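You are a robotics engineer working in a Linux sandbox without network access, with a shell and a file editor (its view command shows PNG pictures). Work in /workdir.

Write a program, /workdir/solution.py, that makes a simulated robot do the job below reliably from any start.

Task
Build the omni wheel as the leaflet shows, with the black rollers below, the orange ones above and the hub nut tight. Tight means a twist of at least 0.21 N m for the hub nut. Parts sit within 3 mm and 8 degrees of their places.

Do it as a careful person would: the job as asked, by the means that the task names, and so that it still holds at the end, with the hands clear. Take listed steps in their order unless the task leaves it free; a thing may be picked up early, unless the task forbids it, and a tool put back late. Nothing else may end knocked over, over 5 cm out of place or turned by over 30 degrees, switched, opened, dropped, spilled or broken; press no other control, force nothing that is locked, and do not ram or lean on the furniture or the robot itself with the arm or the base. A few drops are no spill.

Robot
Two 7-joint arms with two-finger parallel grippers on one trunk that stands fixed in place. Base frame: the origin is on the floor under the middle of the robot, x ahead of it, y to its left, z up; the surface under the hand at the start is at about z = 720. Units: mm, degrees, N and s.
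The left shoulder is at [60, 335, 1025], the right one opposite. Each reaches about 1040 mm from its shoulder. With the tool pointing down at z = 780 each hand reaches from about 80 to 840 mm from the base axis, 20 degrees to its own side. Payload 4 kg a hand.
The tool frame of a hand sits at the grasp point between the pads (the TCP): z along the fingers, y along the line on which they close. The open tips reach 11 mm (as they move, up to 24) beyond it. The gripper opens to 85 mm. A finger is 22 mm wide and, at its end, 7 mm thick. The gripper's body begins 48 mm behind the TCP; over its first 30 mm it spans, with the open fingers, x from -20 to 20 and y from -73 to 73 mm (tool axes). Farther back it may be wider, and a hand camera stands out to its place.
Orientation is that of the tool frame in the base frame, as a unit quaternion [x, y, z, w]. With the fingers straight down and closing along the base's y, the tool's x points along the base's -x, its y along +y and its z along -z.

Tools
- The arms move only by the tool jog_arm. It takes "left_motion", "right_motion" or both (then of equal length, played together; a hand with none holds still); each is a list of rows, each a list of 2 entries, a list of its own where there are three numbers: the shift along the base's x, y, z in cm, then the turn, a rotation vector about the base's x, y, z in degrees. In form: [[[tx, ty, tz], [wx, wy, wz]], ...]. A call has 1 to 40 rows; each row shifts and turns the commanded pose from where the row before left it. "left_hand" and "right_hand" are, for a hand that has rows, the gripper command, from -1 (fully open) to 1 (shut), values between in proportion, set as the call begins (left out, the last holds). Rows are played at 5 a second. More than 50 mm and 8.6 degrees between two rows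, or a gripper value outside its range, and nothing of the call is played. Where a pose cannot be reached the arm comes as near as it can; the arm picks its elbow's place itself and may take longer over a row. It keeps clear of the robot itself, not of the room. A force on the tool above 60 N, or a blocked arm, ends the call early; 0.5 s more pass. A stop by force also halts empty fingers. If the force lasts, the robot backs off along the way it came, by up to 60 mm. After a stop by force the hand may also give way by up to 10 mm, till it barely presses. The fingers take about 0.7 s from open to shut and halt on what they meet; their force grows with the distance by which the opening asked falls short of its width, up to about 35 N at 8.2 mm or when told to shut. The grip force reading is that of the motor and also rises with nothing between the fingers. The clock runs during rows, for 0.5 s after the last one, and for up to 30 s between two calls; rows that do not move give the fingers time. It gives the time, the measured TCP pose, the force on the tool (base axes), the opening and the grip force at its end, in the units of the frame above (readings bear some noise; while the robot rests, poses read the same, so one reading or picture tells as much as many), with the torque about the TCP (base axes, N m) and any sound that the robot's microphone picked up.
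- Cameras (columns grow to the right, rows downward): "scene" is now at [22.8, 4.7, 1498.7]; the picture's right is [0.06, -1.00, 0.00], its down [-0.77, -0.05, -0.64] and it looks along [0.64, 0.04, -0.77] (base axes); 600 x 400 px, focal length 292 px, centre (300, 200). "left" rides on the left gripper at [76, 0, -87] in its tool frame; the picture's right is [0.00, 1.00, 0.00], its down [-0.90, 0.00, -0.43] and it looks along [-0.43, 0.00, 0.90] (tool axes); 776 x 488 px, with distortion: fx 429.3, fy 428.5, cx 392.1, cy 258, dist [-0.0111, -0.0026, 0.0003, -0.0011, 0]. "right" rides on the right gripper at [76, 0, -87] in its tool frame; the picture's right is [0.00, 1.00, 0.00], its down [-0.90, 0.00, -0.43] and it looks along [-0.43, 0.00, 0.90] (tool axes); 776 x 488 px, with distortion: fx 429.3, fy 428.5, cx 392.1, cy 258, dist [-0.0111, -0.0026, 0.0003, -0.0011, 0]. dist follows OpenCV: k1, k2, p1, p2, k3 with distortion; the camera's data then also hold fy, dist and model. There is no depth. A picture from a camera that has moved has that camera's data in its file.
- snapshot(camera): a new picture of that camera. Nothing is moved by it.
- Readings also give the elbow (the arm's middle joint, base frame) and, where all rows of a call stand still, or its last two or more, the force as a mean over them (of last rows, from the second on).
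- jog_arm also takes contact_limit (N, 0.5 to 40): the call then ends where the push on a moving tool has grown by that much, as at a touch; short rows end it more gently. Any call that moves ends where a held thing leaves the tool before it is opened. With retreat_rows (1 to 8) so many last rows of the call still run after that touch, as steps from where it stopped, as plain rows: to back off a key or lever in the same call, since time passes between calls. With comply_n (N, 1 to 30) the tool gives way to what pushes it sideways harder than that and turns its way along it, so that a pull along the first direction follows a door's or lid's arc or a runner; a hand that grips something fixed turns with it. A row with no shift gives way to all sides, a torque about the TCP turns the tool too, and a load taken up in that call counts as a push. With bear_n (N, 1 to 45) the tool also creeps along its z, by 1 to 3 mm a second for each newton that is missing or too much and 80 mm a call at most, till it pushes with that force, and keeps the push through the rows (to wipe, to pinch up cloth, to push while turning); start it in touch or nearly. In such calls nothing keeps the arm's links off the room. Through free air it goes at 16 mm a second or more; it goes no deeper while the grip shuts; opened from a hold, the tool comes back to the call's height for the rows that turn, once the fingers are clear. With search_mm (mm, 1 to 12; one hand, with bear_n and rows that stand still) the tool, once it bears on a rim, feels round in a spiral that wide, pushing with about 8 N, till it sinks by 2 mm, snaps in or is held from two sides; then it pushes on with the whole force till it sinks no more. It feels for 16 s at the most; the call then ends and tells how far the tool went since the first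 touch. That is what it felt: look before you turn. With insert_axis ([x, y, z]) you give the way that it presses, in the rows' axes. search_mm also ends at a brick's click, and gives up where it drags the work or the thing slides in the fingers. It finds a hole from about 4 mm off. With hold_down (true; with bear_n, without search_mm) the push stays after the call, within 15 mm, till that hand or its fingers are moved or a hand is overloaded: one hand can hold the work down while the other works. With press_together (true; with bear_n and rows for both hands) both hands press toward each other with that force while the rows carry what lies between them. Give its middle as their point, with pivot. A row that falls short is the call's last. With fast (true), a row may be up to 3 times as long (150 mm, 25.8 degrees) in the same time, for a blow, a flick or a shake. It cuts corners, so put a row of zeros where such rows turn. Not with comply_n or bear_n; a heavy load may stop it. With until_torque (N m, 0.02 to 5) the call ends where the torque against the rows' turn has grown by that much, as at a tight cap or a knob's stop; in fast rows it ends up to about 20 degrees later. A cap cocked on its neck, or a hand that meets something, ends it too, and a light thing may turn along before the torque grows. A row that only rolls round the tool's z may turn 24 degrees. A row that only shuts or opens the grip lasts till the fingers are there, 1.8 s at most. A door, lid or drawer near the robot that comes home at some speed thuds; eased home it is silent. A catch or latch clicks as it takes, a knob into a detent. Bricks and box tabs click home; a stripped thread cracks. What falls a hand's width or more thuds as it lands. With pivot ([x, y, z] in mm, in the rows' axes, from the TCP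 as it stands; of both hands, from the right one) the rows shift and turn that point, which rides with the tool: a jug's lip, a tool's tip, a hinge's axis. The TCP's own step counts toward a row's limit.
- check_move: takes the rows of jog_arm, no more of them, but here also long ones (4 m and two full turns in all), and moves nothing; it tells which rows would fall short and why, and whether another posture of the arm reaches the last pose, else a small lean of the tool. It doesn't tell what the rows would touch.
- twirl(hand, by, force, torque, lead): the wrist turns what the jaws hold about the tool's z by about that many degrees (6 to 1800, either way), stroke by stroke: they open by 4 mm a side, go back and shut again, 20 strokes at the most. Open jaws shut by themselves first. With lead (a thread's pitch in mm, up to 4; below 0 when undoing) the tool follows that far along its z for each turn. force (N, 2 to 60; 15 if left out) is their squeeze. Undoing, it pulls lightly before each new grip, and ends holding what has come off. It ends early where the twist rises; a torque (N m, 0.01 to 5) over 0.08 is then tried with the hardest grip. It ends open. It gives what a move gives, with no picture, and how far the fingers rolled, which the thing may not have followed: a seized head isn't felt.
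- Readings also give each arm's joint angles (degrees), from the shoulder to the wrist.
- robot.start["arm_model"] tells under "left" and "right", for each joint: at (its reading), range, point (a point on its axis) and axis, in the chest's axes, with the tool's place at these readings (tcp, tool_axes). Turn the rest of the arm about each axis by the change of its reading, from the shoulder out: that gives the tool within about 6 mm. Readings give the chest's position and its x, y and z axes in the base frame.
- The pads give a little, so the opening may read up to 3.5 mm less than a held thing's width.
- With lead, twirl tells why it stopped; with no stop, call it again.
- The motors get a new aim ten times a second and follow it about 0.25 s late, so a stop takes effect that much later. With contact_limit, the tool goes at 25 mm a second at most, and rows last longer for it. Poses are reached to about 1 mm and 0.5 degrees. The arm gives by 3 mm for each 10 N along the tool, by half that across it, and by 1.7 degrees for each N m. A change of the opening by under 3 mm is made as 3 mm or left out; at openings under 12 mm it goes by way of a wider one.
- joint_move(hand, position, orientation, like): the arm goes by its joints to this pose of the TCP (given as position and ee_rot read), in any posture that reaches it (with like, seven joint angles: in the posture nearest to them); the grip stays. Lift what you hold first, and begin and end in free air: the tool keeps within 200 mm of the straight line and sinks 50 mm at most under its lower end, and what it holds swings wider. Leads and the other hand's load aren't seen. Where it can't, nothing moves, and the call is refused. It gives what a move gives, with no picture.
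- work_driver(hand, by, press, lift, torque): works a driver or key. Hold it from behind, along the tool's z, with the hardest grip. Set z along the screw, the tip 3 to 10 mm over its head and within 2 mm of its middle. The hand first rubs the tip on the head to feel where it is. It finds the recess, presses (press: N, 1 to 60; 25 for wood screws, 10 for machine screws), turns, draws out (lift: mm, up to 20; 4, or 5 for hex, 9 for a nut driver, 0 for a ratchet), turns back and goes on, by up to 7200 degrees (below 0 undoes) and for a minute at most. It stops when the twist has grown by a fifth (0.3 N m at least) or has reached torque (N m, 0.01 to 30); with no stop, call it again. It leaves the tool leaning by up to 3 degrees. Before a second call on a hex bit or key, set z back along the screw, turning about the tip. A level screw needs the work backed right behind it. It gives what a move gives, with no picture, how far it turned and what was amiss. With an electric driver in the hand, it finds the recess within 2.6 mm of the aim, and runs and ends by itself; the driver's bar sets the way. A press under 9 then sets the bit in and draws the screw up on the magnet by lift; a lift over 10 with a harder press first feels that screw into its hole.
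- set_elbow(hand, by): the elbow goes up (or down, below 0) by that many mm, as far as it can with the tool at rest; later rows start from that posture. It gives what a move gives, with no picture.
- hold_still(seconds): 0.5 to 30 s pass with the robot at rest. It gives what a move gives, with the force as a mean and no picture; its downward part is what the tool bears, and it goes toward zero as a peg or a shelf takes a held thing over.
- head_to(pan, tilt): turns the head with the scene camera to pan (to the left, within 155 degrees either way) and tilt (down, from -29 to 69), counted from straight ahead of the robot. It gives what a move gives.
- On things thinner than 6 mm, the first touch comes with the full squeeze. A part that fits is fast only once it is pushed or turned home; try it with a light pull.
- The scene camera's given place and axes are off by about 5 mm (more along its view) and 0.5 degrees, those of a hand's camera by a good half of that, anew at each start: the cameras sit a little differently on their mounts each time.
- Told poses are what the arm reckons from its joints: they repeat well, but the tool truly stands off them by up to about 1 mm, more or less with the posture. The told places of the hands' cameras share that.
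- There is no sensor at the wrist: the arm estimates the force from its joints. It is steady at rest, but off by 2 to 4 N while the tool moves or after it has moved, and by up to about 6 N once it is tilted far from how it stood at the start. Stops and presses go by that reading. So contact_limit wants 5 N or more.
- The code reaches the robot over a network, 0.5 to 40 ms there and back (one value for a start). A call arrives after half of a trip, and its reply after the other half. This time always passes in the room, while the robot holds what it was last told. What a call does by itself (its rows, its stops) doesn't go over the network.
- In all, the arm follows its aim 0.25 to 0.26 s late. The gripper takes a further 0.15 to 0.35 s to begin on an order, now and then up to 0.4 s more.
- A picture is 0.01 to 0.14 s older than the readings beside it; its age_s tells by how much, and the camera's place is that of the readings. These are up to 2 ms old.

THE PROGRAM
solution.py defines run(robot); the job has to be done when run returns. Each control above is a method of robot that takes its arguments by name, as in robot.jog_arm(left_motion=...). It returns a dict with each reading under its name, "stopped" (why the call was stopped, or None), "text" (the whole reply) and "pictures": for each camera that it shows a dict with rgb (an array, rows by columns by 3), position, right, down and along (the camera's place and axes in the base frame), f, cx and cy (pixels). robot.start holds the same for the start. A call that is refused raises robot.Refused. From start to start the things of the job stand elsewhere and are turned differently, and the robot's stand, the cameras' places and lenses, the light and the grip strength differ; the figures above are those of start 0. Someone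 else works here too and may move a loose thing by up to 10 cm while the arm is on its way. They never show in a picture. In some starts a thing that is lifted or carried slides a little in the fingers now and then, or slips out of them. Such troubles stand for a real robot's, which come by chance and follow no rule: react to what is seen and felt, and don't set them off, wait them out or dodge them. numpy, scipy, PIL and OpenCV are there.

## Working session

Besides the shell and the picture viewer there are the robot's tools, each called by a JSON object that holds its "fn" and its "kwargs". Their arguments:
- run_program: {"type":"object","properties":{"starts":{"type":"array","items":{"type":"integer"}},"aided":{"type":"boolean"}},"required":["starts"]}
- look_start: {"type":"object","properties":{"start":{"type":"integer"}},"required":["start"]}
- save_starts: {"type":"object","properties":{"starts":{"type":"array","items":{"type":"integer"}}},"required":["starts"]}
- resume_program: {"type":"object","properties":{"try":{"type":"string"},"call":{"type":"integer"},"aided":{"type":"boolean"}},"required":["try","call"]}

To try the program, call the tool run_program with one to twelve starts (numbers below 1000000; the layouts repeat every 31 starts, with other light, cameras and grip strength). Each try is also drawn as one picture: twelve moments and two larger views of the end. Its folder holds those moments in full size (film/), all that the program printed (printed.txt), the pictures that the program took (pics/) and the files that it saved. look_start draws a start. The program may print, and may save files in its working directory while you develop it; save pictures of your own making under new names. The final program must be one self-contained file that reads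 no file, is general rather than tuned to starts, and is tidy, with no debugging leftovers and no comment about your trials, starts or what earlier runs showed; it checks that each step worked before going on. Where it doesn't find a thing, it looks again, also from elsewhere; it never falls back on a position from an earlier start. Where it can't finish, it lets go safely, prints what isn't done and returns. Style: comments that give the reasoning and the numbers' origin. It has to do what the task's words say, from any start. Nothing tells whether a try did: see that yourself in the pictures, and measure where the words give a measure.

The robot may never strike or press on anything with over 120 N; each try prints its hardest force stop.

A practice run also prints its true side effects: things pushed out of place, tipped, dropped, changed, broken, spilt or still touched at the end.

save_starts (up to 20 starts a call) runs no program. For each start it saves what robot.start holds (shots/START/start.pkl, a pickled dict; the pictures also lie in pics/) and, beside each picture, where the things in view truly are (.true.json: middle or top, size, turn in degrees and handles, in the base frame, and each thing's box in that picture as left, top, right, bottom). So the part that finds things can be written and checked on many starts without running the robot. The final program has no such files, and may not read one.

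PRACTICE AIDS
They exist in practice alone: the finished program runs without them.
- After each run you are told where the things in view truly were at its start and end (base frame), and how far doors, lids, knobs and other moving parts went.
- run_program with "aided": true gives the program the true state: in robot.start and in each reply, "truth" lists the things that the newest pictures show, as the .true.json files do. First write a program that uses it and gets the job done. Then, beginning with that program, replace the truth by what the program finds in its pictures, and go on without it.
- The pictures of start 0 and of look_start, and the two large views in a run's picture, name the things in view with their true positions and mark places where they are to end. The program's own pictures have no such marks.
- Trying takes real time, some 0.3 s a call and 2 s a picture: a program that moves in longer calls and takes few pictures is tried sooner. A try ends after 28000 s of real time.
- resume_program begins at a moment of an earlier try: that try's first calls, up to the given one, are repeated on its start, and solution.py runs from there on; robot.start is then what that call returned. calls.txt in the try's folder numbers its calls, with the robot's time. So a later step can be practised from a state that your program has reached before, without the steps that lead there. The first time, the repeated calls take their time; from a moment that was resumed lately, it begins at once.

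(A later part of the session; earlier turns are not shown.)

```bash
cd /workdir; sed -n 330,620p src/p6_job.py
```

```text
            raise Trouble(f"the {kind.name} is no longer where it was", thing.place)
        frame = seen.turned_like(thing.frame)
        if norm(seen.place - thing.place) > 8 or norm(turn_between(thing.frame, frame)) > 10:
            self.bench.add(seen)
            raise Trouble(f"the {kind.name} lies otherwise than it did")
        arm.move(frame @ up(20, grip.tool))
        end = arm.feel(-20 * frame[:3, 2], pace=2.5)
        if norm(arm.tool[:3, 3] - end) > 3.5:
            raise Trouble(f"the fingers met something on the way to the {kind.name}", thing.place)
        arm.jog([STILL], opening=0)
        log("gripped", arm.opening, six(inv(frame @ grip.tool) @ arm.tool))  # DEBUG
        if not -3.5 < arm.opening - grip.width < 2:
            arm.jog([STILL], opening=max(arm.opening, grip.width) + grip.spare)
            raise Trouble(f"the fingers missed the {kind.name}", thing.place)
        held = inv(arm.tool) @ frame
        held[1, 3] = 0  # the pads centre it
        arm.load = Thing(kind, held)

    def put_down(self, arm):
        """Sets the held part on a free place of the mat, not far, and well within reach."""
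        def remoteness(place):
            return max(place[0] - 620, 0) / 100 + norm(place[:2] - arm.aim[:2, 3]) / 300

        load, options = arm.load, []
        for place in sorted(self.bench.free_places(load.kind, self.wheel), key=remoteness)[:24:2]:
            for by in range(-180, 180, 45):
                frame = shift(*place) @ turn("z", azimuth((arm.aim @ load.frame)[:, 0]) + by)
                tool = frame @ inv(load.frame)
                cost = arm.strain(tool) + self.bench.crowding(tool, arm.opening + SPARE, self.wheel)
                options.append((cost + remoteness(place) + abs(by) / 400, frame, tool))
        cost, frame, tool = min(options, key=lambda option: option[0])
        log("put down", cost, six(frame))  # DEBUG
        self.carry(arm, up(10, tool))
        arm.lower(tool[2, 3] - 0.5)
        arm.release(6)
        self.bench.add(Thing(load.kind, frame))
        self.withdraw(arm)

    def fetch(self, plan):
        """Picks up a part; one that lies awkwardly is only moved to a better place, and False returned."""
        needed = self.pick_plan(plan.arm, plan.thing, plan.grip).cost
        if needed > AWKWARD and (other := self.easiest_pick(plan.thing)).cost < needed - 1:
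            self.pick(other)
            self.put_down(other.arm)
            return False
        self.pick(plan)
        return True

    def in_the_way(self):
        return [thing for thing in self.bench.loose
                if self.wheel.distance(thing.place) < FREE + thing.kind.radius and not self.on_stud(thing)]

    def on_stud(self, thing):
        return thing.kind is self.wheel.next_kind is HUB_NUT and self.wheel.distance(thing.place) < 3

    # ------------------------------------------------------------ rollers

    def over_block(self, angle):
        """Two of the lower slots have a block of the jig right where the outer finger comes down."""
        return angle % 180 == 90

    def plan_roller(self, kind):
        """Matches the rollers to the empty slots so that all can be reached; returns the next move."""
        wheel, rollers, pitch = self.wheel, self.bench.all_of(kind), PITCHES[kind][0]
        picks = {(arm, thing): cheapest(self.pick_plan(arm, thing, grasp(kind, pitch, side)) for side in (0, 180))
                 for arm, thing in product(self.arms, rollers)}

        def plan(pick, angle, side):
            # The hand leans outward, so that the inner finger passes the shaft; over a block it
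            # leans less and holds the roller higher up, so that the outer finger can come low enough.
            lean, higher = (4, 0) if wheel.stack else (7, 1.3) if self.over_block(angle) else (9, 0)
            goal = wheel.slot(angle) @ turn("x", lean) @ turn("z", side)
            grip = replace(pick.grip, tool=up(higher, pick.grip.tool))
            cost = pick.cost + 0.2 * pick.arm.parked + pick.arm.strain(up(LOW, wheel.frame @ goal @ grip.tool))
            return Plan(cost, pick.arm, pick.thing, grip, goal, angle)

        table = [[cheapest(plan(picks[arm, thing], angle, side) for arm in self.arms for side in (0, 180))
                  for thing in rollers] for angle in wheel.empty_slots]
        rows, columns = linear_sum_assignment([[min(plan.cost, 20) for plan in plans] for plans in table])
        return min((table[i][j] for i, j in zip(rows, columns)),
                   key=lambda plan: (plan.cost > AWKWARD, plan.arm.parked, plan.cost))

    def fit_roller(self, kind):
        plan, wheel = self.plan_roller(kind), self.wheel
        if not self.fetch(plan):
            return
        arm, count = plan.arm, wheel.count
        # The pins are led into the slots as far as the fingers can go; they drop the last 3 mm.
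        depth = 0.2 if self.over_block(plan.slot) else 1.0
        self.carry(arm, up(16, wheel.frame @ plan.goal @ plan.grip.tool))
        for _ in range(4):
            target = self.aim_at(arm, plan.goal)
            arm.line_up(up(9.5, target))
            short = arm.lower(target[2, 3] - depth)
            log("lowered", short, arm.tool[:3, 3] - target[:3, 3], arm.read("wrist_force"))  # DEBUG
            if short < 1.7:
                break
            arm.move(up(16, target), pace=10)
        else:
            raise Trouble(f"the {kind.name} does not go into its slot", wheel.frame[:3, 3])
        arm.release(4)
        self.withdraw(arm)
        view = self.look_at(apply(wheel.frame, plan.goal[:3, 3] * [0.3, 0.3, 1]), 215, [arm], slant=33)
        wheel.register([view])
        wheel.check_slots([view])
        show(view, [placed(roller.bodies, wheel.frame) for roller in wheel.rollers.values()], "slots", wheel.bodies)  # DEBUG
        if wheel.count != count + 1:
            raise Trouble(f"the {kind.name}s are not all seen in their slots", wheel.frame[:3, 3])

    # ------------------------------------------------------------ parts on the shaft

    def plan_stacking(self, kind):
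        """The grip, and which of the hexagon's six turns, that suit an arm at both ends of the way."""
        thing, plans = self.bench.all_of(kind)[0], []
        for arm, pitch, side in product(self.arms, PITCHES[kind], sides(kind)):
            pick = self.pick_plan(arm, thing, grasp(kind, pitch, side))
            roll = arm.posture(thing.frame @ pick.grip.tool)[3]
            for yaw in range(0, 360, 60):
                tool = up(CLEAR, self.wheel.frame @ turn("z", yaw) @ pick.grip.tool)
                cost = arm.strain(tool) + abs(arm.posture(tool)[3] - roll) / 500 + 0.1 * PITCHES[kind].index(pitch)
                plans.append(replace(pick, cost=pick.cost + cost, goal=turn("z", yaw)))
        return cheapest(plans)

    def fit_plate(self, kind):
        """Threads a plate or the collar over the stud and onto the hexagon, and leads it down to its seat."""
        plan, wheel = self.plan_stacking(kind), self.wheel
        if not self.fetch(plan):
            return
        arm, goal, stud = plan.arm, up(SHAFT_TOP, plan.goal), STUD_TOP - SHAFT_TOP
        self.carry(arm, up(stud + 10, wheel.frame @ goal @ plan.grip.tool))
        target = self.aim_at(arm, goal)
        arm.move(up(stud + 4, target))
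        if arm.lower(target[2, 3] + 2, pace=2.5) > 2.5:
            raise Trouble(f"the {kind.name} does not pass the stud", wheel.frame[:3, 3])
        for _ in range(6):
            target = self.aim_at(arm, goal)
            arm.line_up(up(1.5, target))
            short = arm.lower(target[2, 3] - 5, pace=0.7)
            log("entered", short, arm.tool[:3, 3] - target[:3, 3], arm.read("wrist_force"))  # DEBUG
            if short < 2:
                break
            arm.move(up(2, target), pace=5)
        else:
            raise Trouble(f"the {kind.name} does not go onto the hexagon", wheel.frame[:3, 3])
        floor = target[2, 3] - SHAFT_TOP + SEATS[kind] - 0.7  # a light touch, as the arm gives
        # A plate's feet pass the rollers' ends closely; one that has caught slips off when it is wiggled.
        if arm.lower(floor, pace=2) > 2.2 and arm.lower(floor, pace=0.3, limit=12, wiggle=1.2) > 2.2:
            raise Trouble(f"the {kind.name} does not go down to its seat", wheel.frame[:3, 3])
        log("lowered", arm.tool[2, 3] - floor, arm.read("wrist_force"))  # DEBUG
        arm.release(6)
        self.withdraw(arm)
        seat = wheel.frame @ shift(z=SEATS[kind])
        view = self.look_at(seat[:3, 3], 215, [arm], slant=40)
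        wheel.register([view], placed(kind.parts, seat))
        if not wheel.take_on(wheel.on_shaft([view], kind, [SEATS[kind]])):
            raise Trouble(f"the {kind.name} is not seen on its seat", wheel.frame[:3, 3])

    def fit_nut(self, kind):
        plan = self.plan_stacking(kind)
        arm, goal = plan.arm, up(STUD_TOP, plan.goal)
        if self.on_stud(plan.thing):
            self.travel(arm, plan.thing.frame @ plan.grip.tool, opening=kind.width + 2 * SPARE)
            self.bench.forget(plan.thing)
        elif self.fetch(plan):
            self.carry(arm, up(10, self.wheel.frame @ goal @ plan.grip.tool))
            arm.move(up(3, self.aim_at(arm, goal)), pace=5)
            target = self.aim_at(arm, goal)
            arm.line_up(up(1.5, target), 0.2)
            # It sinks 2 mm onto the stud's tip, and the arm gives as much before it stops.
            short = arm.lower(target[2, 3] - 6, pace=0.7, limit=5)
            log("nut on", short, arm.tool[:3, 3] - target[:3, 3], arm.read("wrist_force"))  # DEBUG
            checkpoint(self)  # DEBUG
        else:
            return
        self.tighten(arm)

    def tighten(self, arm):
        """Runs the nut down two turns at a time, until the twist has been there twice with no gap left."""
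        wheel, seat, grip = self.wheel, SEATS[HUB_NUT], grasp(HUB_NUT, 0)
        gap, torque, stops = STUD_TOP - seat, TWIST, 0
        for _ in range(12):
            risen = arm.twirl(min(720, 200 + 360 * max(gap, 0) / PITCH), torque)
            stops += risen
            if gap < 1.5 and not risen:  # more turns than the thread had left: weak fingers have slipped
                torque = max(torque - 0.05, LEAST_TWIST)
            view = arm.look()
            wheel.measure(view, placed(HUB_NUT.parts, wheel.frame @ shift(z=seat + gap / 2)))
            nut = wheel.on_shaft([view], HUB_NUT, np.arange(seat, STUD_TOP, 3))
            gap = wheel.gap(nut)
            log("twirl", risen, "gap", gap)  # DEBUG
            if nut.share < 0.45:
                raise Trouble("the hub nut is not seen on the stud", wheel.frame[:3, 3])
            if stops >= 2 and wheel.take_on(nut):
                return self.withdraw(arm)
            # Twirling lets the hand wander and lean a little.
            arm.move(shift(*nut.place) @ turn("z", lean_and_yaw(arm.aim)[1]) @ grip.tool, pace=5)
            if stops >= 2 and gap > 1.5:
                arm.twirl(-1440, 0.45)
                if arm.opening < HUB_NUT.width + 3:
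                    arm.load = Thing(HUB_NUT, inv(grip.tool))
                raise Trouble("the hub nut binds before it is down", wheel.frame[:3, 3])
        raise Trouble("the hub nut does not get tight", wheel.frame[:3, 3])

    # ------------------------------------------------------------ the whole

    def put_right(self):
        """After trouble, frees the hands and looks at what it has left behind."""
        for arm in self.arms:
            if arm.load:
                self.put_down(arm)
        for arm in self.arms:
            if arm.astray:
                self.unwind(arm)
        if self.wheel:
            if any(self.wheel.distance(place) < 110 for place in self.doubts):
                self.take_stock()
            if not self.done:
                self.search(self.doubts[::-1])
        self.doubts = []

    def step(self):
        self.put_right()
        if not self.wheel:
            self.prepare()
        if self.done:
            return
        self.find_next()
        if things := self.in_the_way():
            plan = cheapest([*map(self.easiest_pick, things),
                             *(self.pick_from_within(thing) for thing in things
                               if thing.kind in ROLLERS and self.wheel.distance(thing.place) < POST_INSIDE)])
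            self.pick(plan)
            self.doubts.append(self.wheel.frame[:3, 3])  # it may have disturbed or hidden something
            self.put_down(plan.arm)
        else:
            kind = self.wheel.next_kind
            (self.fit_roller if kind in ROLLERS else self.fit_nut if kind is HUB_NUT else self.fit_plate)(kind)

    @property
    def done(self):
        return self.wheel is not None and self.wheel.next_kind is None

    def work(self):
        most = 0
        while not self.done and self.stuck < 14:
            checkpoint(self)  # DEBUG
            try:
                self.step()
            except Trouble as trouble:
                print(f"Trying again: {trouble}.")
                log("TROUBLE", trouble)  # DEBUG
                if trouble.place is not None:
                    self.doubts.append(trouble.place)
            count = self.wheel.count if self.wheel else 0
            self.stuck, most = (0, count) if count > most else (self.stuck + 1, most)

    def let_go(self):
        """Leaves both hands empty and away from the work."""
        for arm in self.arms:
            with suppress(Trouble):
                if arm.load:
                    self.put_down(arm)
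            with suppress(Trouble):
                if arm.load:  # it did not get to a free place: set the part on what is below
                    arm.lower(self.bench.level)
                    arm.release(6)
                self.park(arm)

    def report(self):
        if self.done:
            return "The wheel is built and its hub nut is tight."
        if not self.wheel:
            return "Not done: the kit was not found, so nothing is built."
        return f"Not done: {self.wheel.count} of 16 parts are in; next would be the {self.wheel.next_kind.name}."


def run(robot):
    job = Job(robot)
    try:
        job.work()
    finally:
        job.let_go()
        print(job.report())
```

```bash
cd /workdir; cat src/p3_things.py; cat src/p2_vision.py
```

```text
# ---------------------------------------------------------------- finding things

@dataclass(frozen=True, eq=False)
class Kind:
    """A kind of part. Its frame has z up as it lies on the mat; a roller's axle is along x."""
    name: str
    parts: list       # shapes, with their poses in that frame
    colour: tuple     # middle of its colour, see View.colours
    shades: tuple     # range of its brightness
    rest: float       # height of the origin over what it lies on
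    patch: tuple      # height and radius of the disc that its colour fills
    period: float     # the turn after which it looks the same; 0 if it is round
    radius: float     # of the room that it takes up on the mat
    width: float = 0  # between the pads
    grip: float = 0   # height of the pads' lowest point over the origin

    @cached_property
    def skin(self):
        """Points just under its surface, evenly spread."""
        shape, drawn = self.parts[0]
        points = np.random.default_rng(0).uniform(shape.points.min(0) - 2, shape.points.max(0) + 2, (6000, 3))
        return apply(drawn, points[abs(shape.distance(points) + 0.8) < 0.6][:150])


# Colours are medians over pictures in all kinds of light. The pads reach 4.5 mm past a roller's
# axle; they stay just clear of the face round a hub, and of what a ring is set on.
NEUTRAL, DARK, LIGHT = (0.36, 0.2), (-2.5, -0.25), (-0.25, 0.9)
BLACK_ROLLER = Kind("black roller", [(ROLLER, turn("y", 90))], NEUTRAL, DARK, ROLLER_RADIUS, (2, 10), 180,
                    ROLLER_LENGTH / 2, 2 * ROLLER_RADIUS, -4.5)
ORANGE_ROLLER = replace(BLACK_ROLLER, name="orange roller", colour=(0.98, -0.52), shades=(-1.2, 0.6))
BASE_PLATE = Kind("spindle plate", alone(BASE), NEUTRAL, LIGHT, 0, (4, 29), 60, RIM)
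MIDDLE_PLATE = Kind("middle plate", alone(MIDDLE), (-0.15, 0.71), (-1.6, 0.4), 0, (14, 40), 60,
                    RIM, 2 * HUB_RADIUS, 13.5)
COVER_PLATE = Kind("cover plate", alone(COVER), NEUTRAL, LIGHT, 0, (10, 29), 60, RIM, 2 * HUB_RADIUS, 10.6)
THRUST_COLLAR = Kind("thrust collar", alone(COLLAR), (1.41, 0.02), (-1.6, 0.2), 0, (7, 16), 60,
                     COLLAR_RADIUS, 2 * COLLAR_RADIUS, 1.5)
HUB_NUT = Kind("hub nut", alone(NUT), NEUTRAL, DARK, 0, (10, 16), 0, NUT_RADIUS, 2 * NUT_RADIUS, 4.5)
ROLLERS, PLATES, RINGS = (BLACK_ROLLER, ORANGE_ROLLER), (MIDDLE_PLATE, COVER_PLATE), (THRUST_COLLAR, HUB_NUT)

# A part that is really there shows two thirds or more of its edges, a wrong pose hardly half.
FOUND = 0.55
FILLS = []  # DEBUG


@dataclass(eq=False)
class Thing:
    kind: Kind
    frame: np.ndarray
    share: float = 1.0  # of its edges that were found

    @property
    def place(self):
        return self.frame[:3, 3]

    @property
    def bodies(self):
        return placed(self.kind.parts, self.frame)

    def overlaps(self, other):
        return norm(self.place[:2] - other.place[:2]) < 0.8 * (self.kind.patch[1] + other.kind.patch[1])

    def turned_like(self, frame):
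        """Of the frames that describe this thing equally well, the one nearest to the given frame."""
        angle = azimuth(frame[:3, 0] @ self.frame[:3, :3])
        alike = self.frame @ turn("z", angle - (wrap(angle, self.kind.period) if self.kind.period else 0))
        return spun_toward(frame[:3, 2], alike) if self.kind in ROLLERS else alike


def spun_toward(direction, frame):
    """A roller's frame, spun on the axle until its z is nearest to the direction."""
    _, y, z = direction @ frame[:3, :3]
    return frame @ turn("x", -azimuth([z, y]))


def surest(things):
    return max(things, key=lambda thing: thing.share)


def coloured(view, kind, slack=0.0):
    """The pixels of a kind's colour. The nearest other one (orange, red) lies 0.7 away, the mat 0.41 from neutral."""
    tint, shade = norm(view.colours[..., :2] - kind.colour, axis=2), view.colours[..., 2]
    return ((tint < (0.17 if kind.colour == NEUTRAL else 0.33)) & ~view.finger_mask
            & (shade > kind.shades[0] - slack) & (shade < kind.shades[1] + slack))


def patches(view, kind, level, covered):
    """Places over the given level where the kind's colour fills a disc of its size, outside the covered pixels."""
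    scale, half = 1.5, 260  # a map of 1.5 mm cells that holds all that a hand camera sees sharply enough
    height, radius = kind.patch
    middle = view.on_level([view.centre], level + kind.rest + height)[0]
    plan = middle + grid(half * scale, half * scale, 0, step=scale).reshape(2 * half + 1, -1, 3)
    disc = cv2.getStructuringElement(cv2.MORPH_ELLIPSE, (2 * round(radius / scale) + 1,) * 2)
    filled = cv2.filter2D(view.sample(coloured(view, kind) & ~covered, plan), -1, disc / disc.sum())
    filled = cv2.GaussianBlur(filled, (0, 0), radius / scale / 3)
    peaks = (filled > 0.4) & (filled >= cv2.dilate(filled, np.ones_like(disc)))
    return plan[peaks][np.argsort(-filled[peaks])] - [0, 0, height]


def fit_part(views, kind, frame, spread, screens, **options):
    """Fits a part by its edges. In clutter there are edges everywhere, so its colour has to be there too."""
    frame, share = fit(views, kind.parts, frame, spread, screens, **options)
    skin = apply(frame, kind.skin)
    # Close to the hand, its shadow falls unevenly on a part and on the mat, hence the slack.
    shown = np.concatenate([view.sample(coloured(view, kind, slack=0.45), skin[None])[0][view.shows(skin, screens)]
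                            for view in views])
    filled = shown.sum() / max(len(shown), 30)
    FILLS.append(filled)  # DEBUG
    return Thing(kind, frame, share * min(filled / (0.8 if kind in ROLLERS else 0.6), 1))  # the others have holes


def recognise(view, kind, place, screens=()):
    """Fits a part that lies flat near the place, at that height."""
    angles = np.arange(0, kind.period, kind.period / 15) if kind.period else [0]
    reach = 3 + kind.patch[1] / 4  # how far a patch's middle strays through shading and slant
    frame = search(view, kind.parts, [shift(*place) @ turn("z", angle) for angle in angles],
                   grid(reach, reach, 0, step=reach / 8), screens)
    return fit_part([view], kind, frame, (5, 5, 1, 0.2, 0.2, 10 if kind.period else 0.01), screens)


def refit(views, thing, screens):
    """Fits a part that may lean, starting from a pose that is a few millimetres and degrees off."""
    kind = thing.kind
    frame = search(views[0], kind.parts, [thing.frame], grid(3, 3, 0, step=0.5), screens)
    spread = (3, 3, 2, 0.01 if kind in ROLLERS else 5, 5, 8 if kind.period else 0.01)
    return fit_part(views, kind, frame, spread, screens, reaches=(7, 5, 4, 2.5, 1.5, 1.5), axes=frame[:3, :3])


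def true_collar(view, frame):
    """Corrects the collar's turn by the directions in which its red ends at the six walls of its hole.

    The hole is too small for the places of its edges to tell that to better than some degrees.
    """
    plan = apply(frame, grid(10, 10, 0, step=0.25) + [0, 0, COLLAR_HEIGHT]).reshape(81, 81, 3)
    red = view.sample(view.smooth[..., 0] - view.smooth[..., 1], plan)
    slopes = cv2.Scharr(red, -1, 1, 0) + 1j * cv2.Scharr(red, -1, 0, 1)
    return frame @ turn("z", np.angle((abs(slopes) ** 2 * np.exp(6j * np.angle(slopes))).sum(), deg=True) / 6)


def right_way_up(kind, frame):
    """A roller is the same when spun on its axle, a ring when turned over."""
    if kind in ROLLERS:
        return spun_toward([0, 0, 1], frame)
    if kind in RINGS and frame[2, 2] < 0:
        return frame @ shift(z=kind.parts[0][0].points[:, 2].max()) @ turn("x", 180)
    return frame


def locate(views, kind, spot, screens, alike):
    """Finds a part that has tumbled and lies anyhow, within 90 mm of a spot on the mat.

    Random poses are bred until, in all views, the part's skin falls on its colour and a halo round
    it does not. Known bodies of that colour (`alike`) are left out. The edges then decide.
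    """
    random = np.random.default_rng(0)
    masks = [(coloured(view, kind) & ~view.silhouette(alike)).astype(np.float32) for view in views]

    def merits(places, turns, blur):
        points = places[:, None] + kind.skin @ turns.transpose(0, 2, 1)
        halo = points + 0.5 * (points - points.mean(1, keepdims=True))
        blurred = [cv2.GaussianBlur(mask, (0, 0), blur) for mask in masks]
        inside = sum((view.sample(mask, points) - 0.5 * view.sample(mask, halo)).mean(1)
                     for view, mask in zip(views, blurred))
        sunk = np.maximum(spot[2] - 1 - points[..., 2].min(1), 0)
        return inside - 0.05 * sunk - (kind in PLATES) * (turns[:, 2, 2] < 0.3)

    places = spot + random.uniform((-90, -90, 0), (90, 90, STUD_TOP + 5), (20000, 3))
    turns = Rotation.random(len(places), random).as_matrix()
    first = merits(places, turns, 8)
    things = []
    for _ in range(5):
        best = np.argsort(-first)[:40]
        best = best[norm(places[best] - places[best[0]], axis=1) < kind.radius]
        first[norm(places - places[best[0]], axis=1) < 0.7 * kind.radius] = -np.inf
        some_places, some_turns = places[best], turns[best]
        for step in np.geomspace(6, 0.4, 14):
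            parents = random.integers(len(some_places), size=600)
            some_places = some_places[parents] + random.normal(0, step / 2, (600, 3))
            some_turns = spin(random.normal(0, np.degrees(step / kind.radius), (600, 3))) @ some_turns[parents]
            best = np.argsort(-merits(some_places, some_turns, 1 + step))[:30]
            some_places, some_turns = some_places[best], some_turns[best]
        frame = right_way_up(kind, pose(some_places[0], some_turns[0]))
        yaws = range(0, 60, 10) if kind is THRUST_COLLAR else [0]  # its outline does not tell its hexagon's turn
        things += [refit(views, Thing(kind, frame @ turn("z", yaw)), screens) for yaw in yaws]
    return surest(things)

# ---------------------------------------------------------------- pictures

def told_camera(picture):
    axes = Rotation.from_matrix(np.c_[picture["right"], picture["down"], picture["along"]])
    return pose(picture["position"], axes.as_matrix())


class View:
    """A picture and the camera that took it.

    A hand camera is placed by the tool's pose and its measured `mount` on the tool, since
    its told place is several millimetres off.
    """

    def __init__(self, picture, tool=None, mount=None, opening=None):
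        self.picture = picture
        self.rgb = np.ascontiguousarray(picture["rgb"])
        self.smooth = cv2.GaussianBlur(self.rgb.astype(np.float32), (0, 0), 0.7)
        self.frame = told_camera(picture) if tool is None else tool @ mount
        self.focal = np.array([picture["f"], picture.get("fy", picture["f"])])
        self.centre = np.array([picture["cx"], picture["cy"]]) - 0.5  # pixel middles are whole numbers here
        self.dist = np.array(picture.get("dist", np.zeros(5)), float)
        self.tool, self.opening = tool, opening
        self.fingers = []
        if tool is not None:
            shape, drawn = finger_shape(opening)
            self.fingers = [(shape, tool @ drawn)]

    @property
    def eye(self):
        return self.frame[:3, 3]

    @cached_property
    def colours(self):
        """Log red over green, log blue over green and log brightness, less those of the green mat.

        That takes out the light and the camera's colour cast.
        """
        logs = np.log(self.smooth + 8)  # 8: keeps the grain of dark pixels small
        values = np.dstack([logs[..., 0] - logs[..., 1], logs[..., 2] - logs[..., 1], logs.mean(2)])
        usual = np.array([-0.35, -0.21, 4.76])  # the mat, over many lights
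        green = norm(values[..., :2] - usual[:2], axis=2) < 0.2
        return values - (np.median(values[green], 0) if green.mean() > 0.01 else usual)

    @cached_property
    def finger_mask(self):
        return self.silhouette(self.fingers)

    def silhouette(self, bodies):
        rows, columns = self.rgb.shape[:2]
        pixels = np.mgrid[2:rows:4, 2:columns:4][::-1].transpose(1, 2, 0)
        covered = self.hidden(self.eye + 900 * self.rays(pixels), bodies).reshape(pixels.shape[:2])
        return cv2.resize(cv2.dilate(covered.astype(np.uint8), None), (columns, rows)) > 0

    def sample(self, image, points):
        """An image's values where the points (rows x columns x 3) show."""
        return cv2.remap(image.astype(np.float32), self.project(points).astype(np.float32), None, cv2.INTER_LINEAR)

    @cached_property
    def slopes(self):
        """Blurred, saturating strength (0 to 1) of edges in eight directions."""
        dx, dy = (cv2.Sobel(self.smooth, -1, *order, scale=1 / 8) for order in ((1, 0), (0, 1)))
        total = norm(np.sqrt(dx ** 2 + dy ** 2), axis=2)
        across = [norm(dx * np.cos(angle) + dy * np.sin(angle), axis=2) for angle in np.arange(8) * np.pi / 8]
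        return np.stack([cv2.GaussianBlur(np.clip((total - 2) / 10, 0, 1) * (slope / (total + 1e-6)) ** 4, (0, 0), 1.0)
                         for slope in across])

    def project(self, points):
        local = (np.asarray(points, float) - self.eye) @ self.frame[:3, :3]
        depth = np.maximum(local[..., 2], 1.0)
        x, y = local[..., 0] / depth, local[..., 1] / depth
        k1, k2, p1, p2, k3 = self.dist
        r2 = np.minimum(x * x + y * y, 2.0)  # the lens model holds within the picture only
        gain = 1 + r2 * (k1 + r2 * (k2 + r2 * k3))
        return np.stack([x * gain + 2 * p1 * x * y + p2 * (r2 + 2 * x * x),
                         y * gain + p1 * (r2 + 2 * y * y) + 2 * p2 * x * y], -1) * self.focal + self.centre

    def rays(self, pixels):
        matrix = np.array([[self.focal[0], 0, self.centre[0]], [0, self.focal[1], self.centre[1]], [0, 0, 1]])
        flat = cv2.undistortPoints(np.array(pixels, float).reshape(-1, 1, 2), matrix, self.dist).reshape(-1, 2)
        return np.c_[flat, np.ones(len(flat))] @ self.frame[:3, :3].T

    def on_level(self, pixels, z):
        """Where the pixels' rays meet the level plane at height z."""
        rays = self.rays(pixels)
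        return self.eye + rays * ((z - self.eye[2]) / np.minimum(rays[:, 2], -1e-3))[:, None]

    def within(self, pixels, margin=4):
        size = np.array(self.rgb.shape[1::-1])
        return ((pixels > margin) & (pixels < size - 1 - margin)).all(-1)

    def hidden(self, points, bodies):
        result = np.zeros(len(points), bool)
        for shape, frame in bodies:
            back = inv(frame)
            result[~result] = shape.hides(apply(back, points[~result]), apply(back, self.eye))
        return result

    def shows(self, points, screens):
        result = self.within(self.project(points))
        result[result] = ~self.hidden(points[result], [*self.fingers, *screens])
        return result

    def visible_edges(self, bodies, screens):
        """Edge samples of the bodies in plain sight, with the edges' normals in the picture."""
        points, tangents = [], []
        for shape, frame in bodies:
            local, along = shape.edges(apply(inv(frame), self.eye))
            points.append(apply(frame, local))
            tangents.append(along @ frame[:3, :3].T)
        points, tangents = np.vstack(points), np.vstack(tangents)
        pixels = self.project(points)
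        along = self.project(points + tangents) - pixels
        length = norm(along, axis=1)
        keep = self.shows(points, [*bodies, *screens]) & (length > 0.3 * np.median(length))  # not seen end on
        return points[keep], along[keep, ::-1] * [1, -1] / length[keep, None]

    def nearest_edges(self, pixels, normals, reach):
        """Offset (px) along each normal to the best colour step within reach, and a weight for it."""
        steps = np.arange(-reach - 1.5, reach + 1.51, 0.5)
        sideways = normals[:, ::-1] * [1, -1]
        spots = (pixels[:, None, None] + normals[:, None, None] * steps[:, None, None]
                 + sideways[:, None, None] * np.array([-1.2, 0, 1.2])[:, None])
        spots = spots.reshape(len(pixels), -1, 2).astype(np.float32)
        colours = cv2.remap(self.smooth, spots, None, cv2.INTER_CUBIC, borderMode=cv2.BORDER_REPLICATE)
        colours = colours.reshape(len(pixels), len(steps), 3, 3).mean(2)
        slope = norm(colours[:, 2:] - colours[:, :-2], axis=2)
        before, here, after, steps = slope[:, :-2], slope[:, 1:-1], slope[:, 2:], steps[2:-2]
        merit = np.where((here >= before) & (here > after), np.sqrt(here) * np.exp(-(steps / reach) ** 2), 0)
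        best = np.arange(len(pixels)), merit.argmax(1)
        bend = np.minimum(before[best] - 2 * here[best] + after[best], -1e-6)
        offsets = steps[best[1]] + np.clip(0.25 * (before[best] - after[best]) / bend, -0.25, 0.25)
        # Grain makes steps of up to 3 levels a pixel; from 13 on it is surely an edge.
        return offsets, np.clip((here[best] - 3) / 10, 0, 1) * (merit[best] > 0)

    def edge_strength(self, pixels, normals):
        layer = np.round(np.arctan2(normals[:, 1], normals[:, 0]) / np.pi * 8).astype(int) % 8
        spots = np.clip(np.round(pixels).astype(int), 0, np.array(self.rgb.shape[1::-1]) - 1)
        return self.slopes[layer, spots[..., 1], spots[..., 0]]


def placed(parts, frame):
    return [(shape, frame @ relative) for shape, relative in parts]


def alone(shape):
    return [(shape, np.eye(4))]


def search(view, parts, trials, moves, screens=()):
    """Tries the parts' edges in all trial poses, each at all moves (n x 3); returns the best pose."""
    best, best_score = trials[0], 0.0
    for trial in trials:
        points, normals = view.visible_edges(placed(parts, trial), screens)
        if len(points) < 20:
            continue
        stride = 1 + len(points) // 300
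        scores = view.edge_strength(view.project(points[::stride] + moves[:, None]), normals[::stride]).mean(1)
        if scores.max() > best_score:
            best, best_score = shift(*moves[scores.argmax()]) @ trial, scores.max()
    return best


def grid(*spans, step):
    axes = [np.arange(-round(span / step), round(span / step) + 1) * step for span in spans]
    return np.stack(np.meshgrid(*axes), -1).reshape(-1, len(spans))


def fit(views, parts, frame, spread, screens=(), reaches=(4, 2.5, 1.5, 1.5), expected=None, axes=np.eye(3)):
    """Lays the edges of rigidly joined parts onto those in the pictures.

    `spread` is how far the pose may be expected to differ from `expected` (else from the first
    guess): three shifts and three turns along `axes`. Returns the pose and the share of the
    visible edges that were found within a pixel.
    """
    expected = frame if expected is None else expected
    stiffness = np.diag(1 / np.array(spread, float) ** 2)
    share = 0.0
    for reach in reaches:
        rows, offsets, weights = [], [], []
        for view in views:
            points, normals = view.visible_edges(placed(parts, frame), screens)
            if len(points) < 12:
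                continue
            pixels = view.project(points)
            offset, weight = view.nearest_edges(pixels, normals, reach)
            motions = [*axes.T, *(np.cross(np.radians(axis), points - frame[:3, 3]) for axis in axes.T)]
            rows.append(np.stack([((view.project(points + 0.01 * motion) - pixels) * normals).sum(1) / 0.01
                                  for motion in motions], 1))
            offsets.append(offset)
            weights.append(weight)
        if not rows:
            return frame, 0.0
        rows, offsets, weights = np.vstack(rows), np.concatenate(offsets), np.concatenate(weights)
        strayed = np.r_[(frame[:3, 3] - expected[:3, 3]) @ axes, turn_between(expected, frame) @ axes]
        step = np.zeros(6)
        for _ in range(8):
            # Neighbouring samples err together, so each counts as good to one pixel only.
            robust = weights / (1 + ((offsets - rows @ step) / (reach / 3)) ** 2)
            step = np.linalg.solve(rows.T @ (rows * robust[:, None]) + stiffness,
                                   rows.T @ (robust * offsets) - stiffness @ strayed)
        share = np.mean((abs(offsets - rows @ step) < 1) * np.minimum(3 * weights, 1))
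        frame = pose(frame[:3, 3] + axes @ step[:3], spin(axes @ step[3:]) @ frame[:3, :3])
    return frame, share


def find_mount(pictures, opening, told):
    """A hand camera's true pose on the tool, from where its own open pads show.

    The pictures are all treated as taken from one tool pose, so that only the pads agree.
    """
    pads, views = [pad_shape(opening)], [View(picture) for picture in pictures]
    # A camera is said to sit about 3 mm off, more along its view: search three to four times that.
    moves = (grid(9, 9, 0, step=0.6)[:, None] + grid(0, 0, 13, step=1.3)).reshape(-1, 3) @ told[:3, :3].T
    scores = np.zeros(len(moves))
    for view in views:
        view.frame = told
        points, normals = view.visible_edges(pads, [])
        for some in np.array_split(np.arange(len(moves)), 20):
            scores[some] += view.edge_strength(view.project(points[::2] + moves[some, None]), normals[::2]).mean(1)
    seen, share = fit(views, pads, shift(*moves[scores.argmax()]), (20, 20, 20, 0.15, 0.15, 0.15))
    return inv(seen) @ told, share
```

```bash
cd /workdir; ls; ls runs 2>/dev/null | tail -5; cat dev/inj.py; cat dev/mk.sh; cat build.py; cat src/p9_debug.py
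```

```text
build.py
dev
pics
res.sh
runs
shots
solution.py
src
src_v1
src_v2
src_v3
start0
tab.py
041_start17
042_start42
043_start14
044_start17
045_start42
# fault injection for resumes; SCEN is prepended by dev/mk.sh
def drop(job, offset, near=60):
    real = Job.carry
    def carry(self, arm, target):
        if job.wheel.distance(apply(target, arm.load.place)) > near:
            return real(self, arm, target)
        Job.carry = real
        real(self, arm, shift(*offset) @ target)
        log("INJECT drop", offset)
        arm.call("jog_arm", **{f"{arm.side}_motion": [STILL] * 3, f"{arm.side}_hand": float(1 - (arm.opening + 14) / 42.5)})
        arm.jog([STILL] * 3, opening=0)
    Job.carry = carry
def dropat(job, place, lean=(0, 0, 0)):
    real = Job.carry
    def carry(self, arm, target):
        Job.carry = real
        job.withdraw(arm)
        tool = pose((0, 0, 0), spin(lean) @ arm.aim[:3, :3])
        arm.move(job.raised(shift(*(np.array(place) - apply(tool, arm.load.place))) @ tool), shift(*(np.array(place) - apply(tool, arm.load.place))) @ tool)
        log("INJECT drop at", place)
        arm.call("jog_arm", **{f"{arm.side}_motion": [STILL] * 3, f"{arm.side}_hand": float(1 - (arm.opening + 14) / 42.5)})
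        arm.jog([STILL] * 3, opening=0)
    Job.carry = carry
def onedge(job, place):
    kind = job.wheel.next_kind
    thing = job.bench.all_of(kind)[0]
    plan = cheapest(job.pick_plan(arm, thing, grasp(kind, -35, side)) for arm in job.arms for side in range(0, 360, 20))
    job.pick(plan); arm = plan.arm
    job.withdraw(arm)
    frames = [shift(*place, job.bench.level + 16.2) @ turn("z", yaw) @ turn("y", 90) @ shift(z=-6) for yaw in range(0, 360, 15)]
    tools = [f @ turn("z", s) @ inv(arm.load.frame) for f in frames for s in range(0, 360, 20)]
    tool = min((t for t in tools if t[2, 2] < -0.55 and t[2, 0] > 0 and abs(t[2, 1]) < 0.1), key=lambda t: arm.strain(job.raised(t)))
    arm.move(job.raised(tool), up(5, tool)); arm.lower(tool[2, 3] - 1); arm.release(14)
    arm.move(arm.aim @ shift(z=-50)); job.withdraw(arm)
    log("INJECT on edge")
    job.doubts.append(np.array([*place, 740.]))
def run(robot):
    import pickle, glob
    def far(key):
        d = pickle.load(open(f"/workdir/runs/{key[0]}/state{key[1]}.pkl", "rb"))["readings"]
        return sum(norm(np.array(d[k]) - robot.start[k]) for k in ("left_position", "right_position", "left_joint angles", "right_joint angles"))
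    name, call = key = min(SCEN, key=far)
    what, more = SCEN[key]
    print("scenario", key, what, round(far(key), 1))
    job = restore(robot, name, call)
    goal = job.wheel.count + more
    Job.done = property(lambda self: self.wheel.count >= goal or self.wheel.next_kind is None)
    exec(what, globals(), dict(job=job))
    job.work()
    job.let_go()
    print("count", job.wheel.count, "of", goal, "stuck", job.stuck)
#!/bin/bash
cd /workdir; (echo "SCEN = {$1}"; cat dev/inj.py) > dev/resume.py; python3 build.py dev/resume.py
import sys,glob,re
final='final' in sys.argv
parts=[open(f).read() for f in sorted(glob.glob('/workdir/src/p*.py')) if not (final and 'debug' in f)]
s=''.join(parts)
if final: s=''.join(l for l in s.splitlines(True) if '# DEBUG' not in l)
for a in sys.argv[1:]:
    if a.endswith('.py'): s+='\n\n'+open(a).read()
open('/workdir/solution.py','w').write(s); compile(s,'solution.py','exec'); print(len(s.splitlines()),'lines')


# DEBUG helpers
np.set_printoptions(suppress=True, linewidth=200, precision=2)
COUNT = [0, 0]
def six(T): return np.r_[T[:3, 3], Rotation.from_matrix(T[:3, :3]).as_rotvec(degrees=True)]
def log(*a):
    with open("log.txt", "a") as f: print(f"[{COUNT[1]}]", *[round(float(x), 2) if isinstance(x, (float, np.floating)) else x for x in a], file=f)
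def trace(arm, control, arguments, reply):
    COUNT[1] += 1
    with open("trace.txt", "a") as f:
        m = arguments.get(arm.side + "_motion")
        extra = {k: v for k, v in arguments.items() if not k.endswith("_motion")}
        print(COUNT[1], arm.side[0], control, len(m) if m else "", extra, "t", reply.get("time"), arm.read("position"), "F", arm.read("wrist_force"), "M", arm.read("moment"),
              "o", arm.opening, "ff", arm.read("finger_force"), "J", arm.read("joint angles").round().astype(int), "model", np.round(arm.posture(arm.tool)).astype(int), "E", arm.read("elbow").round().astype(int), (reply.get("stopped") or "")[:90],
              reply.get("fingers rolled", ""), {k: v for k, v in reply.items() if "sound" in k or "hear" in k} or "", file=f)
def show(v, groups, label, screens=()):
    import pickle
    COUNT[0] += 1
    name = f"v{COUNT[1]:03d}_{label}" + ("" if label not in ("notice", "located") else str(COUNT[0]))
    uvs = [v.project(v.visible_edges(g, [s for s in screens if not any(s[0] is b[0] and np.allclose(s[1], b[1], atol=2) for b in g)])[0]) for g in groups]
    im = v.rgb.astype(float); im = (255 * np.clip(im / np.percentile(im, 99.5), 0, 1) ** .75).astype(np.uint8)
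    im = cv2.resize(im, None, fx=2, fy=2, interpolation=cv2.INTER_CUBIC)
    for uv, col in zip(uvs, [(255, 0, 0), (255, 255, 0), (0, 255, 255), (255, 0, 255)] * 9):
        for p in (uv + .5) * 2 - .5: cv2.circle(im, (int(round(p[0])), int(round(p[1]))), 1, col, -1)
    cv2.putText(im, name, (4, 18), 0, 0.6, (255, 255, 0), 1)
    cv2.imwrite(name + ".jpg", im[:, :, ::-1], [cv2.IMWRITE_JPEG_QUALITY, 80])
    ok, png = cv2.imencode(".png", v.rgb)
    pickle.dump(dict(png=png, frame=v.frame, focal=v.focal, centre=v.centre, dist=v.dist, tool=v.tool, opening=v.opening,
                     groups=[[f for s, f in g] for g in groups]), open(name + ".pkl", "wb"))
KINDS = {k.name: k for k in (*PITCHES, BASE_PLATE)}
def pack(v):
    if isinstance(v, Thing): return ("THING", v.kind.name, v.frame, v.share)
    if isinstance(v, (Wheel, Bench)): return ("OBJ", type(v).__name__, pack(vars(v)), 0)
    if isinstance(v, list): return [pack(x) for x in v]
    if isinstance(v, dict): return {k: pack(x) for k, x in v.items()}
    return v
def unpack(v):
    if isinstance(v, tuple) and len(v) == 4 and isinstance(v[0], str):
        if v[0] == "THING": return Thing(KINDS[v[1]], v[2], v[3])
        if v[0] == "OBJ":
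            o = object.__new__(globals()[v[1]]); vars(o).update(unpack(v[2])); return o
    if isinstance(v, list): return [unpack(x) for x in v]
    if isinstance(v, dict): return {k: unpack(x) for k, x in v.items()}
    return v
def checkpoint(job):
    import pickle
    d = dict(job={k: pack(v) for k, v in vars(job).items() if k not in ("robot", "arms")},
             arms=[{k: pack(v) for k, v in vars(a).items() if k not in ("robot", "readings")} for a in job.arms],
             readings={k: v for k, v in job.arms[0].readings.items() if k not in ("pictures", "truth")})
    pickle.dump(d, open(f"state{COUNT[1]}.pkl", "wb"))
def restore(robot, run, call):
    import pickle, glob
    d = pickle.load(open(glob.glob(f"/workdir/runs/{run}*/state{call}.pkl")[0], "rb"))
    job = Job.__new__(Job); job.robot = robot; job.arms = []
    vars(job).update({k: unpack(v) for k, v in d["job"].items()})
    readings = dict(d["readings"]); readings.update(robot.start)
    for a in d["arms"]:
        arm = Arm.__new__(Arm); arm.robot, arm.readings = robot, readings
        vars(arm).update({k: unpack(v) for k, v in a.items()}); job.arms.append(arm)
    COUNT[1] = call
    return job
```

```bash
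cd /workdir/runs/045_start42; ls | head -80; cat log.txt | cut -c1-200 | head -80; cat printed.txt | cut -c1-200
```

```text
calls.txt
film
film.png
log.txt
pics
printed.txt
solution.py
state322.pkl
state345.pkl
state366.pkl
state390.pkl
state396.pkl
state402.pkl
state406.pkl
state410.pkl
state411.pkl
state417.pkl
state423.pkl
state429.pkl
state434.pkl
state440.pkl
state446.pkl
trace.txt
v310_pick.jpg
v310_pick.pkl
v324_notice2.jpg
v324_notice2.pkl
v326_notice3.jpg
v326_notice3.pkl
v328_notice4.jpg
v328_notice4.pkl
v333_located8.jpg
v333_located8.pkl
v333_located9.jpg
v333_located9.pkl
v333_notice5.jpg
v333_notice5.pkl
v333_notice6.jpg
v333_notice6.pkl
v333_shaft.jpg
v333_shaft.pkl
v336_notice10.jpg
v336_notice10.pkl
v339_notice11.jpg
v339_notice11.pkl
v342_notice12.jpg
v342_notice12.pkl
v345_notice13.jpg
v345_notice13.pkl
v347_notice14.jpg
v347_notice14.pkl
v349_notice15.jpg
v349_notice15.pkl
v354_located19.jpg
v354_located19.pkl
v354_located20.jpg
v354_located20.pkl
v354_notice16.jpg
v354_notice16.pkl
v354_notice17.jpg
v354_notice17.pkl
v354_shaft.jpg
v354_shaft.pkl
v357_notice21.jpg
v357_notice21.pkl
v360_notice22.jpg
v360_notice22.pkl
v363_notice23.jpg
v363_notice23.pkl
v366_notice24.jpg
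v366_notice24.pkl
v369_notice25.jpg
v369_notice25.pkl
v375_located26.jpg
v375_located26.pkl
v375_located27.jpg
v375_located27.pkl
v377_notice28.jpg
v377_notice28.pkl
v381_located32.jpg
[303] pick hub nut right 0.0 [ 711.6  -108.3   739.53    0.     -0.02   -0.  ] None
[310] seen [ 711.7  -108.73  740.57   -0.03    0.      0.  ] 0.72
[313] gripped 31.6 [ 0.13  0.43  0.62  0.13 -0.16 -0.08]
[322] INJECT on edge
[333] wheel [591.82 -60.91 739.45  -0.25   0.22  -0.13] 0.73
[333] wheel [591.51 -59.77 739.51  -0.08   0.23  -0.08] 0.72
[333]    shaft hub nut [ 0.12  0.1  62.17 -0.05  0.35  0.  ] 0.01 0.03
[333] located hub nut [ 603.86 -159.57  810.7   -10.99  -62.49   91.49] 0.05
[345] TROUBLE no hub nut is to be seen
[354] wheel [592.29 -60.84 739.35  -0.29   0.01  -0.07] 0.73
[354] wheel [591.85 -59.65 739.4   -0.03   0.17  -0.11] 0.71
[354]    shaft hub nut [ 0.08  0.02 62.73 -0.03  0.27 -0.  ] 0.01 0.03
[354] located hub nut [ 599.78 -160.07  805.12   58.33  -37.24  -58.56] 0.07
[366] TROUBLE no hub nut is to be seen
[375] located hub nut [ 598.57 -216.79  753.85   77.12   22.29  -20.54] 0.51
[381] wheel [592.05 -60.52 739.68   0.01  -0.06  -0.1 ] 0.74
[381] wheel [592.87 -60.65 739.23  -0.26  -0.15  -0.13] 0.77
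[381]    shaft hub nut [ 0.23  0.02 58.77 -0.28 -0.03  0.  ] 0.08 0.12
[381] located hub nut [ 612.21 -170.72  809.01   67.95   -4.5  -106.78] 0.05
[390] TROUBLE the right arm does not reach [ 165. -244.  883.] (too far)
[396] TROUBLE the right arm does not reach [ -11. -175.  883.] (too far)
[402] TROUBLE the right arm does not reach [ 113. -419.  883.] (too far)
[406] TROUBLE the right arm does not reach [ 140. -410.  983.] (too far)
[410] TROUBLE jog_arm was refused: row 1 steps farther than a row can; nothing moved
[411] TROUBLE the right arm does not reach [  97. -386.  983.] (too far)
[417] TROUBLE the right arm does not reach [ 123. -362.  883.] (too far)
[423] TROUBLE the right arm does not reach [  72. -422.  883.] (too far)
[429] TROUBLE the right arm does not reach [ 148. -379.  993.] (too far)
[434] TROUBLE the right arm does not reach [ -18. -156.  883.] (too far)
[440] TROUBLE the right arm does not reach [ 115. -193.  883.] (too far)
[446] TROUBLE the right arm does not reach [ 129. -234.  883.] (too far)
[452] TROUBLE the right arm does not reach [  76. -254.  883.] (too far)
scenario ('024_start42', 303) onedge(job,(600,-220)) 0.5
Trying again: no hub nut is to be seen.
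Trying again: no hub nut is to be seen.
Trying again: the right arm does not reach [ 165. -244.  883.] (too far).
Trying again: the right arm does not reach [ -11. -175.  883.] (too far).
Trying again: the right arm does not reach [ 113. -419.  883.] (too far).
Trying again: the right arm does not reach [ 140. -410.  983.] (too far).
Trying again: jog_arm was refused: row 1 steps farther than a row can; nothing moved.
Trying again: the right arm does not reach [  97. -386.  983.] (too far).
Trying again: the right arm does not reach [ 123. -362.  883.] (too far).
Trying again: the right arm does not reach [  72. -422.  883.] (too far).
Trying again: the right arm does not reach [ 148. -379.  993.] (too far).
Trying again: the right arm does not reach [ -18. -156.  883.] (too far).
Trying again: the right arm does not reach [ 115. -193.  883.] (too far).
Trying again: the right arm does not reach [ 129. -234.  883.] (too far).
Trying again: the right arm does not reach [  76. -254.  883.] (too far).
count 15 of 16 stuck 14
```

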